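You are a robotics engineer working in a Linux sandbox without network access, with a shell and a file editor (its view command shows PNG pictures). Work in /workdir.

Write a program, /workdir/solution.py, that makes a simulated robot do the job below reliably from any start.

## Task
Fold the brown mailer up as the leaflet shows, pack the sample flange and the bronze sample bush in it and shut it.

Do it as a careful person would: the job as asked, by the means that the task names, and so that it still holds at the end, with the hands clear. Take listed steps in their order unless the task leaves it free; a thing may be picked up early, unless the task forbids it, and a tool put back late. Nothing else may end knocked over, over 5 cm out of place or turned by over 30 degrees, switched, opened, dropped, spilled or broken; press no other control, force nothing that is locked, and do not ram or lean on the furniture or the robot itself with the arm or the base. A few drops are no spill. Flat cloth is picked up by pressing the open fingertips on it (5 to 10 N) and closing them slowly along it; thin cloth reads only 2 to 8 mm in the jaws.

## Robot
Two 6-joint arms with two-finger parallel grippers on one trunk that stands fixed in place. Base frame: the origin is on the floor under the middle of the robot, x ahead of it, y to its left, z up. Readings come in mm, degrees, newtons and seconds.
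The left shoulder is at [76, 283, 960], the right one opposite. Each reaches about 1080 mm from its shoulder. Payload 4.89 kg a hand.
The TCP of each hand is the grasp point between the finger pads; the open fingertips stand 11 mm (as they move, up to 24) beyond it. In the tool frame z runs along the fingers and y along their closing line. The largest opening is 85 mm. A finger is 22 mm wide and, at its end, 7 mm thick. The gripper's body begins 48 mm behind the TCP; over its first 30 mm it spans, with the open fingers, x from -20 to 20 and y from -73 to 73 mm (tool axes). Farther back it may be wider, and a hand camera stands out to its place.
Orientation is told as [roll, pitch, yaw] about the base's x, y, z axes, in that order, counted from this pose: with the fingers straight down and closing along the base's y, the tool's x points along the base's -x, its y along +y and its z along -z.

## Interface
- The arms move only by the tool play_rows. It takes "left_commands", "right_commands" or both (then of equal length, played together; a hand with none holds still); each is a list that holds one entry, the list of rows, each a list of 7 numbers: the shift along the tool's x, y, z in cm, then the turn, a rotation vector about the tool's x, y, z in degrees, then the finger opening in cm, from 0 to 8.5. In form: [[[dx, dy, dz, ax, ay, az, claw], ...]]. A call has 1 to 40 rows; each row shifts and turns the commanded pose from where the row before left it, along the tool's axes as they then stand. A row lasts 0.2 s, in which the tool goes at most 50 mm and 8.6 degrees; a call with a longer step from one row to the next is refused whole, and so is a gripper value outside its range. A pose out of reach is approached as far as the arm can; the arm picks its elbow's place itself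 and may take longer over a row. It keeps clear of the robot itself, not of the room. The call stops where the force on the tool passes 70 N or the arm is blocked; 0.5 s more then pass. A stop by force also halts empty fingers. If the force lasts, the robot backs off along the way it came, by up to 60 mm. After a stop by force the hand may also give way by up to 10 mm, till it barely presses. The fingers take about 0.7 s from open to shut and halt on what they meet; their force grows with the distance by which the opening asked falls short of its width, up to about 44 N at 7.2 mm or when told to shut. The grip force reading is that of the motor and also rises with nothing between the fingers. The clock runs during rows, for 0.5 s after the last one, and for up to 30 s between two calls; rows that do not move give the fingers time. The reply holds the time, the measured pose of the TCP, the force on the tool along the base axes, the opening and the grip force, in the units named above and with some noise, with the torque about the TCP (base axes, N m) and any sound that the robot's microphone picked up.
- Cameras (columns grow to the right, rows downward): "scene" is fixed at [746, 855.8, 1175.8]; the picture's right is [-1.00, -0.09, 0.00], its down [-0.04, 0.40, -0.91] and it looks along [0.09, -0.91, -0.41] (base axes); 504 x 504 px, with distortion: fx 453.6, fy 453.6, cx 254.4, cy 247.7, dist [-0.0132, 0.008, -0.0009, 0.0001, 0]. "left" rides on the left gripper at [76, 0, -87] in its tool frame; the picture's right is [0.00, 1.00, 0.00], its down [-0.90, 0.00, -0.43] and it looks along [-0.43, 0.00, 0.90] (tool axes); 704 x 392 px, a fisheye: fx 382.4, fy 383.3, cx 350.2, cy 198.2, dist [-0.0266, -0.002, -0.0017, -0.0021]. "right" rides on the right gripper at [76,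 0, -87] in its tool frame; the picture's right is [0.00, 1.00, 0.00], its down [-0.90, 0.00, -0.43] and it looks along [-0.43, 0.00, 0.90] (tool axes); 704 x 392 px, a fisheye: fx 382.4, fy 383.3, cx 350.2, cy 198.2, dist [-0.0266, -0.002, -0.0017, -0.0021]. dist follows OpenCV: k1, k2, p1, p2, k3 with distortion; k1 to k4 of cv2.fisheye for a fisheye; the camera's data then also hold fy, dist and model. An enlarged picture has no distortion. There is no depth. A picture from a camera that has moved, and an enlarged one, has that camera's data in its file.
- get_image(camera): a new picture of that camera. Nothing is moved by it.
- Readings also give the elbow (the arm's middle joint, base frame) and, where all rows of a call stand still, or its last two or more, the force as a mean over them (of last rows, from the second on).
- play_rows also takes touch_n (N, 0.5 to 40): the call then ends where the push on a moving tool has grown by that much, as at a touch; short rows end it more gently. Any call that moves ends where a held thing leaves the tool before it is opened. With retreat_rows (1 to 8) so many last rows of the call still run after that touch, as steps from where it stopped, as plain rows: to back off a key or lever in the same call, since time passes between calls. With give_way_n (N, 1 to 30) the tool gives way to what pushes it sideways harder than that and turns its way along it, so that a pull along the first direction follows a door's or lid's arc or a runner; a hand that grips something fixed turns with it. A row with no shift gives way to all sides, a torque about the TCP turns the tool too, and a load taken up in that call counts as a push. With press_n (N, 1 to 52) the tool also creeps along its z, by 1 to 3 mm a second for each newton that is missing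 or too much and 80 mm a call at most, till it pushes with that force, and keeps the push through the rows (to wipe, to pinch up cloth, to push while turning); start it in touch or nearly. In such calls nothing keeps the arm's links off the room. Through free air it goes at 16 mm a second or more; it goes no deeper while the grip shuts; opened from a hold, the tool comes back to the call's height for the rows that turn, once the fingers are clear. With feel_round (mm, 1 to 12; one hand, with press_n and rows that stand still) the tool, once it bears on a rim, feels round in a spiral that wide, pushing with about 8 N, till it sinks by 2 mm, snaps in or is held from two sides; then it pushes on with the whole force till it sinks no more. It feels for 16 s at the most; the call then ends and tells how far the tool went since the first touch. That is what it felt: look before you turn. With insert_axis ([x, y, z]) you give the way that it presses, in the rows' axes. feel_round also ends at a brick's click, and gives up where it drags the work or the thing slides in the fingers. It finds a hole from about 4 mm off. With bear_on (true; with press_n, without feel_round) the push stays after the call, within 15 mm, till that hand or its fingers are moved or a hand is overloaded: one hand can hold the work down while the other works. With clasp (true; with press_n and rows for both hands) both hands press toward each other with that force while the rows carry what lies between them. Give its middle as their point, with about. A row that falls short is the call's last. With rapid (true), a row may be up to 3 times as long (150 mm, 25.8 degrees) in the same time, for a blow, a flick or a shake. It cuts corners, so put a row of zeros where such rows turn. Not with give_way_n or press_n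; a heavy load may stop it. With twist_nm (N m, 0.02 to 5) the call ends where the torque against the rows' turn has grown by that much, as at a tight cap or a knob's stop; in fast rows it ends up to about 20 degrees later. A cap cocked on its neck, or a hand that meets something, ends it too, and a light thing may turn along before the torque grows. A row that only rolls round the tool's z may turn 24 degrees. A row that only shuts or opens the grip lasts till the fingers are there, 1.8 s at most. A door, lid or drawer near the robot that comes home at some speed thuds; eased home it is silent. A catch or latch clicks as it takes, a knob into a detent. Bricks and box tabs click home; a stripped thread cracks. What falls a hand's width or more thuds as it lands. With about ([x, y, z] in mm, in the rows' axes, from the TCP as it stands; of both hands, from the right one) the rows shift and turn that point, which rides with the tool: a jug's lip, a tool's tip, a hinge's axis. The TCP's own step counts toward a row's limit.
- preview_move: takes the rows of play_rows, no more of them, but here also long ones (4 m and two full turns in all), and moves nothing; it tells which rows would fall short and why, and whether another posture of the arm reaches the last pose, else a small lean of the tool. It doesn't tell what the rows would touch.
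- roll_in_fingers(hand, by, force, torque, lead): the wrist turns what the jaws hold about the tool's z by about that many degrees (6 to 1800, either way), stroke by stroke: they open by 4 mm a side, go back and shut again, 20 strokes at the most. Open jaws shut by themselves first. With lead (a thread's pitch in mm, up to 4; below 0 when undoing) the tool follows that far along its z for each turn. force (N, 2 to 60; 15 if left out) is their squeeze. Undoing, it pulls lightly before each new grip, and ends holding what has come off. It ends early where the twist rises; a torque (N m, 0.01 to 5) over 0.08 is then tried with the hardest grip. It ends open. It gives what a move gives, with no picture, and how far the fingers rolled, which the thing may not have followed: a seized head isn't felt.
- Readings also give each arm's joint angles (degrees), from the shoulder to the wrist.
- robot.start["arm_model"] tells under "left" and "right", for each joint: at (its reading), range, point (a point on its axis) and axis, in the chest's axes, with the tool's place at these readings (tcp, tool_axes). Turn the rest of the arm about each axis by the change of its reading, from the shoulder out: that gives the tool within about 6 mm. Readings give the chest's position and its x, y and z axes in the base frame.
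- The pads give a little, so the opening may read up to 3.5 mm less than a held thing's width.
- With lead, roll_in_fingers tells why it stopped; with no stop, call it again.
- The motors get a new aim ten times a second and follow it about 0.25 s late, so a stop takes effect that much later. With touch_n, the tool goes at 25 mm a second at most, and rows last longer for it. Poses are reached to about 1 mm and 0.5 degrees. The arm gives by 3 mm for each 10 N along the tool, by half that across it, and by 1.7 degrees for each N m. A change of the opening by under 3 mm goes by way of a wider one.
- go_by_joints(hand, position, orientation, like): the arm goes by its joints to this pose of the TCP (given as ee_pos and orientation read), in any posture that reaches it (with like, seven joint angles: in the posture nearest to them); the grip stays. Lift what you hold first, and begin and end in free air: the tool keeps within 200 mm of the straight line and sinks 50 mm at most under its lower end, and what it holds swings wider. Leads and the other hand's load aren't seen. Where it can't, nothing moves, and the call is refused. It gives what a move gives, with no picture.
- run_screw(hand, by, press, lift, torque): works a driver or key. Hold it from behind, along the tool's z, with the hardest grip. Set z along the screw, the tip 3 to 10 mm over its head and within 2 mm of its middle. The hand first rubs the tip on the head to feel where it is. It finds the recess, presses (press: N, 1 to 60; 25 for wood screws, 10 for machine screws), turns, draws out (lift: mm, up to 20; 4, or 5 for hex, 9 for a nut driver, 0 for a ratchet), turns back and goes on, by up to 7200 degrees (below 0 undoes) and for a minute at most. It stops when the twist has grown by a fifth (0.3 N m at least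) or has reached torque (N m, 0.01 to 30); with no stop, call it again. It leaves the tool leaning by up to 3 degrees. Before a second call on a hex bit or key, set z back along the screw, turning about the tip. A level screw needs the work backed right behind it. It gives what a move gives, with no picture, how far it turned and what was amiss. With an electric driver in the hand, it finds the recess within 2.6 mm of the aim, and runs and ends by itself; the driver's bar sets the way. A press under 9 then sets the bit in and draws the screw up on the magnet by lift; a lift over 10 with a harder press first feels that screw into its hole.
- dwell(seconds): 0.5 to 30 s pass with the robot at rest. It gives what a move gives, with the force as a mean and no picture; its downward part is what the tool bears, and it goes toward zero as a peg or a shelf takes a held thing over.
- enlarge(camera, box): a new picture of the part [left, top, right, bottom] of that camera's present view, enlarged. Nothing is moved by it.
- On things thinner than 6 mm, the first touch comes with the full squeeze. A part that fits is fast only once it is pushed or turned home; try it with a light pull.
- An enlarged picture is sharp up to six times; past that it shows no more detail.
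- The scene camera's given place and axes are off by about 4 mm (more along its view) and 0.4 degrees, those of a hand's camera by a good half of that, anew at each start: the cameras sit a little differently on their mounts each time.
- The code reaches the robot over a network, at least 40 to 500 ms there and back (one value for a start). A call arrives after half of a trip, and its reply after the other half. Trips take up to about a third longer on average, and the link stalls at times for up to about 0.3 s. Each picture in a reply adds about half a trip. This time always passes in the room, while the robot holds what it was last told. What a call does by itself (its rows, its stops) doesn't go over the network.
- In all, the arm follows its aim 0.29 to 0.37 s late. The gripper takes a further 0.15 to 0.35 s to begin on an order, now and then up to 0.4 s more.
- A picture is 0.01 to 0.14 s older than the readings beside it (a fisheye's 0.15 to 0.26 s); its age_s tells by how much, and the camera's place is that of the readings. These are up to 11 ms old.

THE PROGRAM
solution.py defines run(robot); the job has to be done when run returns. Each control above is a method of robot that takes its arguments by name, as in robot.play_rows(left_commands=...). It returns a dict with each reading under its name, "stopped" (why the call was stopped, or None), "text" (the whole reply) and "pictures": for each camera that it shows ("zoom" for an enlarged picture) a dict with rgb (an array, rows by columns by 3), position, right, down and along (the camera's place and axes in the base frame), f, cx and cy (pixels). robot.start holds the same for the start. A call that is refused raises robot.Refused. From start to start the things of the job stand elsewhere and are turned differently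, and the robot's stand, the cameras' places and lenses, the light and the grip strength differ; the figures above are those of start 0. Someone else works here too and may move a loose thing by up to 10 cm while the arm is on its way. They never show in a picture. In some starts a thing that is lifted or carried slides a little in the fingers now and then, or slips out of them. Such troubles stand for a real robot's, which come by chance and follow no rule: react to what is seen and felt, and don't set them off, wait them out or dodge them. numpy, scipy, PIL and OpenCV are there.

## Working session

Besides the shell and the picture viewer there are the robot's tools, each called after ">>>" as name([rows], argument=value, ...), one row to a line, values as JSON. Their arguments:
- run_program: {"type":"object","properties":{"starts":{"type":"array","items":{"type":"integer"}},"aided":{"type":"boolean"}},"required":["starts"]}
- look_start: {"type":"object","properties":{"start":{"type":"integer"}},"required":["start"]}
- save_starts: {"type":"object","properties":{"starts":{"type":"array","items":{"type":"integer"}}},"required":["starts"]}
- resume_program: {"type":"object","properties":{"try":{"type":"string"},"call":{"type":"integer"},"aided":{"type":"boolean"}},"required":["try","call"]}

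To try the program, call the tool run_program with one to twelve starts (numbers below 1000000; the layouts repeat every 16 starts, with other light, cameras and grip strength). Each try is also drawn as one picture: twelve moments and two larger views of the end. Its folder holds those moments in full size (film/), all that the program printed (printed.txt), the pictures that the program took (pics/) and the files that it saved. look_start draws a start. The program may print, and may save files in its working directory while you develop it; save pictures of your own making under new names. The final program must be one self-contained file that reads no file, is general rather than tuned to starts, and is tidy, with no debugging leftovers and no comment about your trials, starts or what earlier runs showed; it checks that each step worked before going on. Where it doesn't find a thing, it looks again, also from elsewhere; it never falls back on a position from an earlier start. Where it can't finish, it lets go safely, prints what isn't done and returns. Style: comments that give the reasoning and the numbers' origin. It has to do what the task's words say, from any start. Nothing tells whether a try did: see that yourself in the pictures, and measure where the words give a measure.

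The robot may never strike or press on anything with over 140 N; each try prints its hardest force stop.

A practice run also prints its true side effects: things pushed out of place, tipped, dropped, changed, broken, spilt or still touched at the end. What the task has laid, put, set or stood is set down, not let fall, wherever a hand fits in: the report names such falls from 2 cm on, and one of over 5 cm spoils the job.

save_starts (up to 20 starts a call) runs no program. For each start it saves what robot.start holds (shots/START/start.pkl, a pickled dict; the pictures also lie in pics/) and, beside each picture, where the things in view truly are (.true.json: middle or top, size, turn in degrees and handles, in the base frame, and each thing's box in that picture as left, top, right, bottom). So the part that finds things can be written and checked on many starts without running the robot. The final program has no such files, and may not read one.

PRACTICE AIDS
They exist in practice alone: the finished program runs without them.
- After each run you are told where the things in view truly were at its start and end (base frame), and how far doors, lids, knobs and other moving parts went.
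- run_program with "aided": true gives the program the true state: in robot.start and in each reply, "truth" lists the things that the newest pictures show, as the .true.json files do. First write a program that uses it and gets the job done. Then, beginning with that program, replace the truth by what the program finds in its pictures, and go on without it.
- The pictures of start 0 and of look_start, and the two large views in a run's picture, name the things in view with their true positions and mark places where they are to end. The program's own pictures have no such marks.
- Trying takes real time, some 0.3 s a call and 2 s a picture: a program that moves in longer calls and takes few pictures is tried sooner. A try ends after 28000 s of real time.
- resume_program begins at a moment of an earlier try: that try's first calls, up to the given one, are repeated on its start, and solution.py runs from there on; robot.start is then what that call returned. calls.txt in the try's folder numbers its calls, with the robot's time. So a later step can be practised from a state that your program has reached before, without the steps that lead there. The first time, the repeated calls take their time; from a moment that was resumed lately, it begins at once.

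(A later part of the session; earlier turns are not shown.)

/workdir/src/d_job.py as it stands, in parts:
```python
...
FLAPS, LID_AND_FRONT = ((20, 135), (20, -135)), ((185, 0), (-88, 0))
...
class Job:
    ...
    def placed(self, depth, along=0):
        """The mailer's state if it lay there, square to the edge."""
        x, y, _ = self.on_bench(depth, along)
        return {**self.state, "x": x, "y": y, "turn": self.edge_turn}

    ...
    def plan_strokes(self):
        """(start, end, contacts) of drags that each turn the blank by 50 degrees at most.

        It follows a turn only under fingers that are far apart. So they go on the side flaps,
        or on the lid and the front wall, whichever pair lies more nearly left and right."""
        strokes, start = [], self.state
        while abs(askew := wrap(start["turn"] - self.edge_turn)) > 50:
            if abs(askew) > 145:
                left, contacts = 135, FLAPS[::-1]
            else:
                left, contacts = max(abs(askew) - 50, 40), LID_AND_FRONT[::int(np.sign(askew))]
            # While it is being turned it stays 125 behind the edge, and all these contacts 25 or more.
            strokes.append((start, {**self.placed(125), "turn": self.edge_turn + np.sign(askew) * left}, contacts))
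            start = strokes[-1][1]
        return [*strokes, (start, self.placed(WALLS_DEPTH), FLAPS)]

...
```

```bash
cd /workdir && python3 - <<'EOF'
s=open('src/d_job.py').read()
s=s.replace("left, contacts = 135, FLAPS[::-1]","rest, contacts = 125, FLAPS[::-1]")
s=s.replace("left, contacts = max(abs(askew) - 50, 40),","rest, contacts = max(abs(askew) - 50, 30),")
s=s.replace('''            # While it is being turned it stays 125 behind the edge, and all these contacts 25 or more.
            strokes.append((start, {**self.placed(125), "turn": self.edge_turn + np.sign(askew) * left}, contacts))''','''            # It is turned 135 behind the edge, where all these contacts have the bench under them.
            strokes.append((start, {**self.placed(135), "turn": self.edge_turn + np.sign(askew) * rest}, contacts))''')
s=s.replace("of drags that each turn the blank by 50 degrees at most.","of drags that each turn the blank by some 50 degrees at most.")
open('src/d_job.py','w').write(s)
EOF
cat src/b_vision.py
```

```text
# ---------------------------------------------------------------- the mailer's model


def cutting_pattern():
    """Panel name -> (parent, outward direction, distance of its crease, outline)."""

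    def both_halves(half):
        return half + [(u, -v) for u, v in half[::-1]]

    def across(half):
        return half + [(-u, v) for u, v in half[::-1]]

    notch = [(-113 + 11 * cos(a), 11 * sin(a)) for a in (90, 55, 20)]
    corner = [(246 + 22 * cos(a), 55.7 + 22 * sin(a)) for a in (90, 68, 45, 22, 0)]
    ear = [(55, EAR_V), (111, EAR_V), (110, 113), (95.5, 138.5), (60, 138.5), (55, 132)]
    wing = [(116, WING_V), (117, 90.5), (120, 99.5), (126, 108.5), (135, 117.5),
            (146, 126.5), (158, 134.5), (188, 134.5), (206, WING_V)]
    pattern = {
        "base": (None, (0, 0), 0, both_halves([(-HALF_U, HALF_V), (HALF_U, HALF_V)])),
        "front": ("base", (-1, 0), HALF_U, both_halves([(-HALF_U, 91), (-113, 91)] + notch)),
        "back": ("base", (1, 0), HALF_U, both_halves([(HALF_U, 91), (113, 91)])),
        "lid": ("back", (1, 0), 113, both_halves([(113, 83), (213.3, 83)])),
        "tuck": ("lid", (1, 0), 213.3, both_halves([(213.3, 77.7)] + corner)),
    }
    for hand, s in SIGN.items():
        for name, parent, crease, outline in (
            ("front ear", "front", EAR_V, [(-u, v) for u, v in ear]),
            ("back ear", "back", EAR_V, ear),
            ("wing", "lid", WING_V, wing),
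            ("side", "base", HALF_V, across([(53.5, HALF_V), (53.5, 155.5)])),
            ("ridge", f"{hand} side", 155.5, across([(53.5, 155.5), (49, 161.7)])),
            ("inner", f"{hand} ridge", 161.7, across([(49, 161.7), (46.2, 221.5), (9.5, 221.5), (8, 224.5)])),
        ):
            pattern[f"{hand} {name}"] = (parent, (0, s), crease, [(u, s * v) for u, v in outline])
    return pattern


class Panel:
    """One flat piece of card, with points every 5 mm round its outline."""

    def __init__(self, parent, outward, crease, outline):
        self.parent = parent
        self.pivot = vec(*outward, 0) * crease
        self.axis = np.cross(vec(*outward, 0), UP)
        corners = np.array([(u, v, 0) for u, v in outline], float)
        if np.cross(corners, np.roll(corners, -1, 0))[:, 2].sum() < 0:
            corners = corners[::-1]
        rim, points, normals = [], [], []
        for a, b in zip(corners, np.roll(corners, -1, 0)):
            length = np.linalg.norm(b - a)
            count = max(1, round(length / 5))
            rim += [a + (b - a) * k / count for k in range(count)]
            points += [a + (b - a) * (k + 0.5) / count for k in range(count)]
            normals += [np.cross(b - a, UP) / length] * count
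        self.rim, self.points, self.normals = np.array(rim), np.array(points), np.array(normals)
        self.reach = self.points @ vec(*outward, 0) - crease  # distance from the crease


PANELS = {name: Panel(*entry) for name, entry in cutting_pattern().items()}
MOUNT = {hand: [f"{hand} camera {k}" for k in range(6)] for hand in HANDS}


def panel_frames(state):
    """Rotation and shift of each panel, for a state that holds the mailer's place
    (x, y, z, turn) and, under each panel's name, how far its crease is folded."""
    frames = {}
    for name, panel in PANELS.items():
        if panel.parent is None:
            frames[name] = rot(UP, state["turn"]), vec(state["x"], state["y"], state["z"] + SKIN)
        else:
            axes, origin = frames[panel.parent]
            fold = rot(panel.axis, state[name])
            frames[name] = axes @ fold, origin + axes @ (panel.pivot - fold @ panel.pivot)
    return frames


def outlines(state):
    return [PANELS[name].rim @ axes.T + origin for name, (axes, origin) in panel_frames(state).items()]


def edge_points(state):
    """All outline points, their outward directions and their panels' normals."""
    rows = [(PANELS[name].points @ axes.T + origin, PANELS[name].normals @ axes.T,
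             np.tile(axes[:, 2], (len(PANELS[name].points), 1)))
            for name, (axes, origin) in panel_frames(state).items()]
    return [np.concatenate(column) for column in zip(*rows)]


# ---------------------------------------------------------------- seeing


def fill(shape, polygons):
    mask = np.zeros(shape, np.uint8)
    for polygon in polygons:
        cv2.fillPoly(mask, [np.round(polygon * 16).astype(np.int32)], 1, shift=4)
    return mask


def sample(image, pixels):
    """The image's values at a 2D array of pixel positions; 0 outside it."""
    pixels = pixels.astype(np.float32)
    return cv2.remap(np.asarray(image, np.float32), pixels[..., 0], pixels[..., 1], cv2.INTER_LINEAR)


class View:
    """A hand camera's picture, sorted by colour into bench, card, bronze and steel."""

    def __init__(self, hand, picture):
        self.hand, self.camera = hand, picture
        rgb = cv2.GaussianBlur(picture["rgb"].astype(np.float32), (0, 0), 0.7)
        self.light = rgb.mean(2)
        # Each camera has its own colour cast. The bench fills a good part of every picture
        # and is the bluest thing in it: scale red and green to their usual share of blue there.
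        red, green, blue = cv2.split(rgb + 1)
        ratio, lit = red / blue, self.light >= np.percentile(self.light, 25)
        bluest = lit & (ratio < 1.2 * np.percentile(ratio[lit], 3))
        self.blueness = blue - red * 0.69 / np.median(ratio[bluest])
        yellowness = green * 0.81 / np.median((green / blue)[bluest]) - blue
        # In any brightness this is about -0.12 on the bench, 0 on paper and the black hands
        # and 0.13 on card. Steel takes on a third of the tint of what is round it.
        warmth = -self.blueness / (3 * self.light + 10)
        self.bench = (warmth < -0.07) & (self.blueness > 10)
        self.card = (warmth > 0.07) & (self.blueness < -12)
        self.steel = ~self.bench & (warmth < 0.06) & (self.light > 45)
        # Shaded card is as warm as bronze but less yellow: up to 0.11, against 0.14.
        self.bronze = self.card & (yellowness / (3 * self.light + 40) > 0.115)

    def project(self, points, state):
        """Pixels of base frame points, with the state's correction of the mount."""
        camera, error = self.camera, [state[key] for key in MOUNT[self.hand]]
        axes = np.array([camera["right"], camera["down"], camera["along"]]).T
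        local = ((points - camera["position"]) @ axes - error[:3]) @ rot(error[3:], 1)
        radius = np.hypot(local[..., 0], local[..., 1]) + 1e-9
        angle = np.minimum(np.arctan2(radius, local[..., 2]), 1.3)  # past the picture's corners
        bent = angle * (1 + sum(k * angle ** (2 * i + 2) for i, k in enumerate(camera["dist"])))
        return (local[..., :2] * (bent / radius)[..., None] * (camera["f"], camera["fy"])
                + (camera["cx"], camera["cy"]))

    def silhouette(self, state):
        return fill(self.light.shape, [self.project(line, state) for line in outlines(state)])

    def overlap(self, state, backed):
        """Card less bench pixels under the model; card counts where the bench backs it,
        because the floor has much the same colour."""
        covered = self.silhouette(state) > 0
        return int((self.card & backed)[covered].sum()) - int(self.bench[covered].sum())

    def belies(self, state):
        """Whether bench shows where the model has card, beyond its slots and cuts."""
        covered = cv2.erode(self.silhouette(state), np.ones((5, 5))) > 0
        return self.bench[covered].sum() >= 0.02 * covered.sum()

    def match(self, state, search):
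        """Pair the model's silhouette with the nearest step from card to bench."""
        points, outward, normals = edge_points(state)
        pixels = self.project(points, state)
        along = self.project(points + np.cross(normals, outward), state) - pixels
        across = along[:, ::-1] * (1, -1) / (np.linalg.norm(along, axis=1, keepdims=True) + 1e-9)
        across *= np.sign(((self.project(points + outward, state) - pixels) * across).sum(1))[:, None]
        # Of the card's two faces, the one that lies farther out makes the silhouette.
        face = SKIN * np.sign(((self.project(points + normals, state) - pixels) * across).sum(1))
        pixels = self.project(points + face[:, None] * normals, state)
        steps = np.arange(-search - 6, search + 6)
        rays = pixels[:, None] + steps[:, None] * across[:, None]
        free = sample(self.silhouette(state), rays[:, search + 8:search + 12]).max(1) < 0.3
        blue, bench, card = (sample(image, rays) for image in (self.blueness, self.bench, self.card))
        k = np.arange(6, len(steps) - 5)
        level = 0.3 * blue[:, k + 3]
        # The cut edge is dark, so the card's colour may begin a few pixels inside.
        step = ((blue[:, k] < level) & (blue[:, k + 1] >= level) & (bench[:, k + 3] > 0.5)
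                & (bench[:, k + 5] > 0.5) & (card[:, k - 2] + card[:, k - 4] + card[:, k - 6] > 0.9))
        found = np.nonzero(free & step.any(1))[0]
        best = np.where(step, np.abs(steps[k] + 0.5), np.inf).argmin(1)[found]
        inner, outer = blue[found, k[best]], blue[found, k[best] + 1]
        offset = steps[k[best]] + (level[found, best] - inner) / (outer - inner)
        return found, face[found, None], across[found], pixels[found] + offset[:, None] * across[found]

    def crease_angle(self, state, name, angles):
        """(angle, contrast) at which a panel's cut edges fit the picture best.

        This works against card as well: the flutes show in a cut as dashes about 7 mm apart."""
        panel, scores = PANELS[name], []
        along = np.cross(panel.normals, UP)[:, None] * np.arange(-5, 6)[:, None]
        for angle in angles:
            axes, origin = panel_frames({**state, name: angle})[name]
            light = sample(self.light, self.project((panel.points[:, None] + along) @ axes.T + origin, state))
            rise, fall = light[:, 3:8] - light[:, :5], light[:, 3:8] - light[:, 6:]
            dashes = np.sqrt(np.maximum(rise * fall, 0)).mean(1) / (light.mean(1) + 30)
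            sight = self.camera["position"] - origin
            weight = np.maximum(panel.normals @ axes.T @ sight, 0) * (panel.reach > 8) + 1e-9
            scores.append(np.average(np.minimum(dashes, 0.1), weights=weight))
        return float(angles[np.argmax(scores)]), max(scores)


def fit(views, state, spread):
    """Adjust the entries of state named in spread (their standard deviations) to the
    pictures. Returns the new state and the number of edge points that agree with it."""
    keys, sigma = list(spread), np.array(list(spread.values()), float)
    prior = np.array([state[key] for key in keys])
    state = dict(state)

    def misfit(trial):
        points, _, normals = edge_points(trial)
        return np.concatenate([
            ((view.project(points[found] + face * normals[found], trial) - seen) * across).sum(1)
            for view, (found, face, across, seen) in zip(views, matches)])

    for search in (24, 24, 16, 12, 8, 6, 4, 4):
        matches = [view.match(state, search) for view in views]
        error = misfit(state)
        slope = np.stack([(misfit({**state, key: state[key] + 0.05}) - error) / 0.05 for key in keys], 1)
        # Cauchy weights; neighbours on an edge err alike, so each counts as 2 px of noise.
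        weight = 0.25 / (1 + (error / (search / 4)) ** 2)
        now = np.array([state[key] for key in keys])
        change = np.linalg.solve((slope.T * weight) @ slope + np.diag(sigma**-2),
                                 (slope.T * weight) @ error + (now - prior) / sigma**2)
        state.update(zip(keys, now - change))
    return state, int((np.abs(misfit(state)) < 1.5).sum())


class Plan:
    """The bench from above: pictures laid onto the level plane at height z."""

    CELL = 2.0
    CORNER = vec(400, -760)  # with SHAPE, all that the arms can reach in front
    SHAPE = (760, 440)

    def __init__(self, views, state, z):
        rows, columns = np.indices(self.SHAPE)
        self.xy = np.stack([columns, rows], -1) * self.CELL + self.CORNER
        points = np.dstack([self.xy, np.full(self.SHAPE, z)])
        layers = np.zeros((*self.SHAPE, 4), np.float32)
        for view in views:
            colours = np.dstack([view.bench, view.card, view.bronze, view.steel])
            layers = np.maximum(layers, sample(colours, view.project(points, state)))
        self.bench, self.card, self.bronze, self.steel = cv2.split(layers)

    def cover(self, polygons):
        return fill(self.SHAPE, [(polygon[:, :2] - self.CORNER) / self.CELL for polygon in polygons])

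    def distance_to(self, mask):
        return cv2.distanceTransform((mask == 0).astype(np.uint8), cv2.DIST_L2, 5) * self.CELL

    def front_edge(self):
        """The bench's edge as (x at y = 0, direction of its inward normal), or None."""
        solid = cv2.morphologyEx((self.bench > 0.45).astype(np.uint8), cv2.MORPH_OPEN, np.ones((9, 9)))
        rows = np.nonzero(solid.any(1))[0]
        if len(rows) < 100:
            return None
        x, y = self.xy[rows, solid[rows].argmax(1)].T
        # Card may hide a stretch of it: take the line that most rows agree on.
        lines = [np.polyfit(y[[i, j]], x[[i, j]], 1)
                 for i in range(0, len(rows) - 50, 12) for j in range(i + 50, len(rows), 12)]
        agree = max((np.abs(np.polyval(line, y) - x) < 3 for line in lines), key=np.sum)
        slope, offset = np.polyfit(y[agree], x[agree] - self.CELL / 2, 1)
        return (offset, -np.degrees(np.arctan(slope))) if agree.sum() > 80 else None

    def find_blank(self, state, on_bench):
        """The place where the flat pattern covers most card and is ringed by most bench."""
        evidence = cv2.resize(((self.card - self.bench) * on_bench).astype(np.float32), None,
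                              fx=0.5, fy=0.5, interpolation=cv2.INTER_AREA)
        cell, half = 2 * self.CELL, 75
        evidence = np.pad(evidence, half)
        best = -np.inf, None
        for turn in range(-180, 180, 3):
            lines = outlines({**state, "x": 0, "y": 0, "turn": turn})
            shape = fill((2 * half + 1,) * 2, [line[:, :2] / cell + half for line in lines])
            template = 2.0 * shape - cv2.dilate(shape, np.ones((7, 7)))
            _, score, _, at = cv2.minMaxLoc(cv2.matchTemplate(evidence, template.astype(np.float32), cv2.TM_CCORR))
            if score > best[0]:
                x, y = self.CORNER + cell * vec(*at) + self.CELL / 2
                best = score, {**state, "x": x, "y": y, "turn": turn}
        return best[1]

    def find_disc(self, metal, radius, on_bench):
        """(score up to 1, middle) of the best disc of that metal that is seen to lie free all round."""
        half = int((radius + 14) / self.CELL)
        distance = np.hypot(*(np.indices((2 * half + 1,) * 2) - half)) * self.CELL
        disc = (distance < radius).astype(np.float32)
        ring = (np.abs(distance - radius - 11) < 3).astype(np.float32)
        layer = getattr(self, metal) * on_bench  # the bench's wooden front looks like bronze
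        ground = np.clip(self.bench + self.card + self.steel - getattr(self, metal), 0, 1)
        score = cv2.filter2D(layer, -1, disc / disc.sum()) * cv2.filter2D(ground, -1, ring / ring.sum()) ** 4
        middle = self.xy.reshape(-1, 2)[score.argmax()]
        weight = layer * (np.linalg.norm(self.xy - middle, axis=2) < radius + 8) + 1e-12
        return score.max(), np.tensordot(weight, self.xy, 2) / weight.sum()
```

```bash
cd /workdir && grep -nE "lr=|li=|rr=|ri=|ls=|rs=" runs/034_start8/log.txt | cut -c1-190 | tail -32
```

```text
49:79 curl_side:958 t194 L e-4,-1,-1 li=5 lr=5 ls=88 
50:80 curl_side:959 t196 L F1.1,0.0,2.0 li=12 lr=65 ls=90 lbe=92 
51:81 curl_side:961 t198 li=1 lr=30 
52:82 curl_side:963 t201 ls=47 
53:83 curl_side:964 t206 L F-0.6,1.4,2.9 lr=79 li=9 ls=90 
54:84 lock_side:972 t208 L F0.9,-1.3,2.6 li=54 lr=93 lbe=90 
55:85 lock_side:976 t209 li=62 
56:86 lock_side:976 t210 L F-1.7,-2.5,0.0 li=70 lfe=89 
57:87 lock_side:976 t212 L F2.0,-4.7,0.2 li=82 lr=85 row 2 (left hand): the held thing left the tool; th
58:88 lock_side:976 t214 L o32.5 lr=77 li=93 
59:89 lock_side:976 t215 L F-2.5,-4.3,2.1 li=101 lr=72 
60:90 lock_side:977 t217 L F-2.2,-4.8,0.8 o9.3 li=110 
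62:92 lock_side:984 t223 L e2,0,-21 F-3.8,0.0,38.1 o9.7 li=92 lr=88  heard: click
64:96 lock_side:988 t234 L e0,-1,-7 F-5.7,0.9,26.1 lr=92 li=87 
86:121 curl_side:958 t301 lr=88 li=93 ri=4 rr=4 rw=11 rs=89 
87:122 curl_side:959 t303 R F0.1,0.0,2.6 ri=12 rr=68 lid=-10 
88:123 curl_side:961 t305 R e1,-2,-5 ri=1 B=89 rr=32 
89:124 curl_side:963 t307 R e-3,4,4 rs=47 
90:125 curl_side:964 t311 R F-0.5,0.8,2.5 rr=79 ri=10 rs=90 
91:126 lock_side:972 t313 R F-0.3,0.5,2.1 ri=48 rr=99 
92:127 lock_side:976 t315 R F0.7,-0.2,2.9 ri=52 
93:128 lock_side:976 t317 ri=75 rr=88 rfe=89 
94:129 lock_side:976 t318 ri=90 rr=78 
95:130 lock_side:976 t320 ri=109 rr=70 row 2 (right hand): the held thing left the tool; t
98:134 lock_side:984 t329 R e1,0,-21 F-3.8,-1.2,36.8 o9.6 ri=91 rr=90  heard: click
100:138 lock_side:988 t340 R e0,1,-7 F-3.6,-0.9,25.0 rr=94 ri=85 
134:206 grip_side:1006 t459 L F1.1,-5.1,0.5 o9.7 lr=86 li=95 
```

```bash
cd /workdir && ./B final && awk 'length>120' solution.py | wc -l && python3 -m pyflakes solution.py 2>&1 | head
```

```text
1205 solution.py
0
python3.13: No module named pyflakes
```

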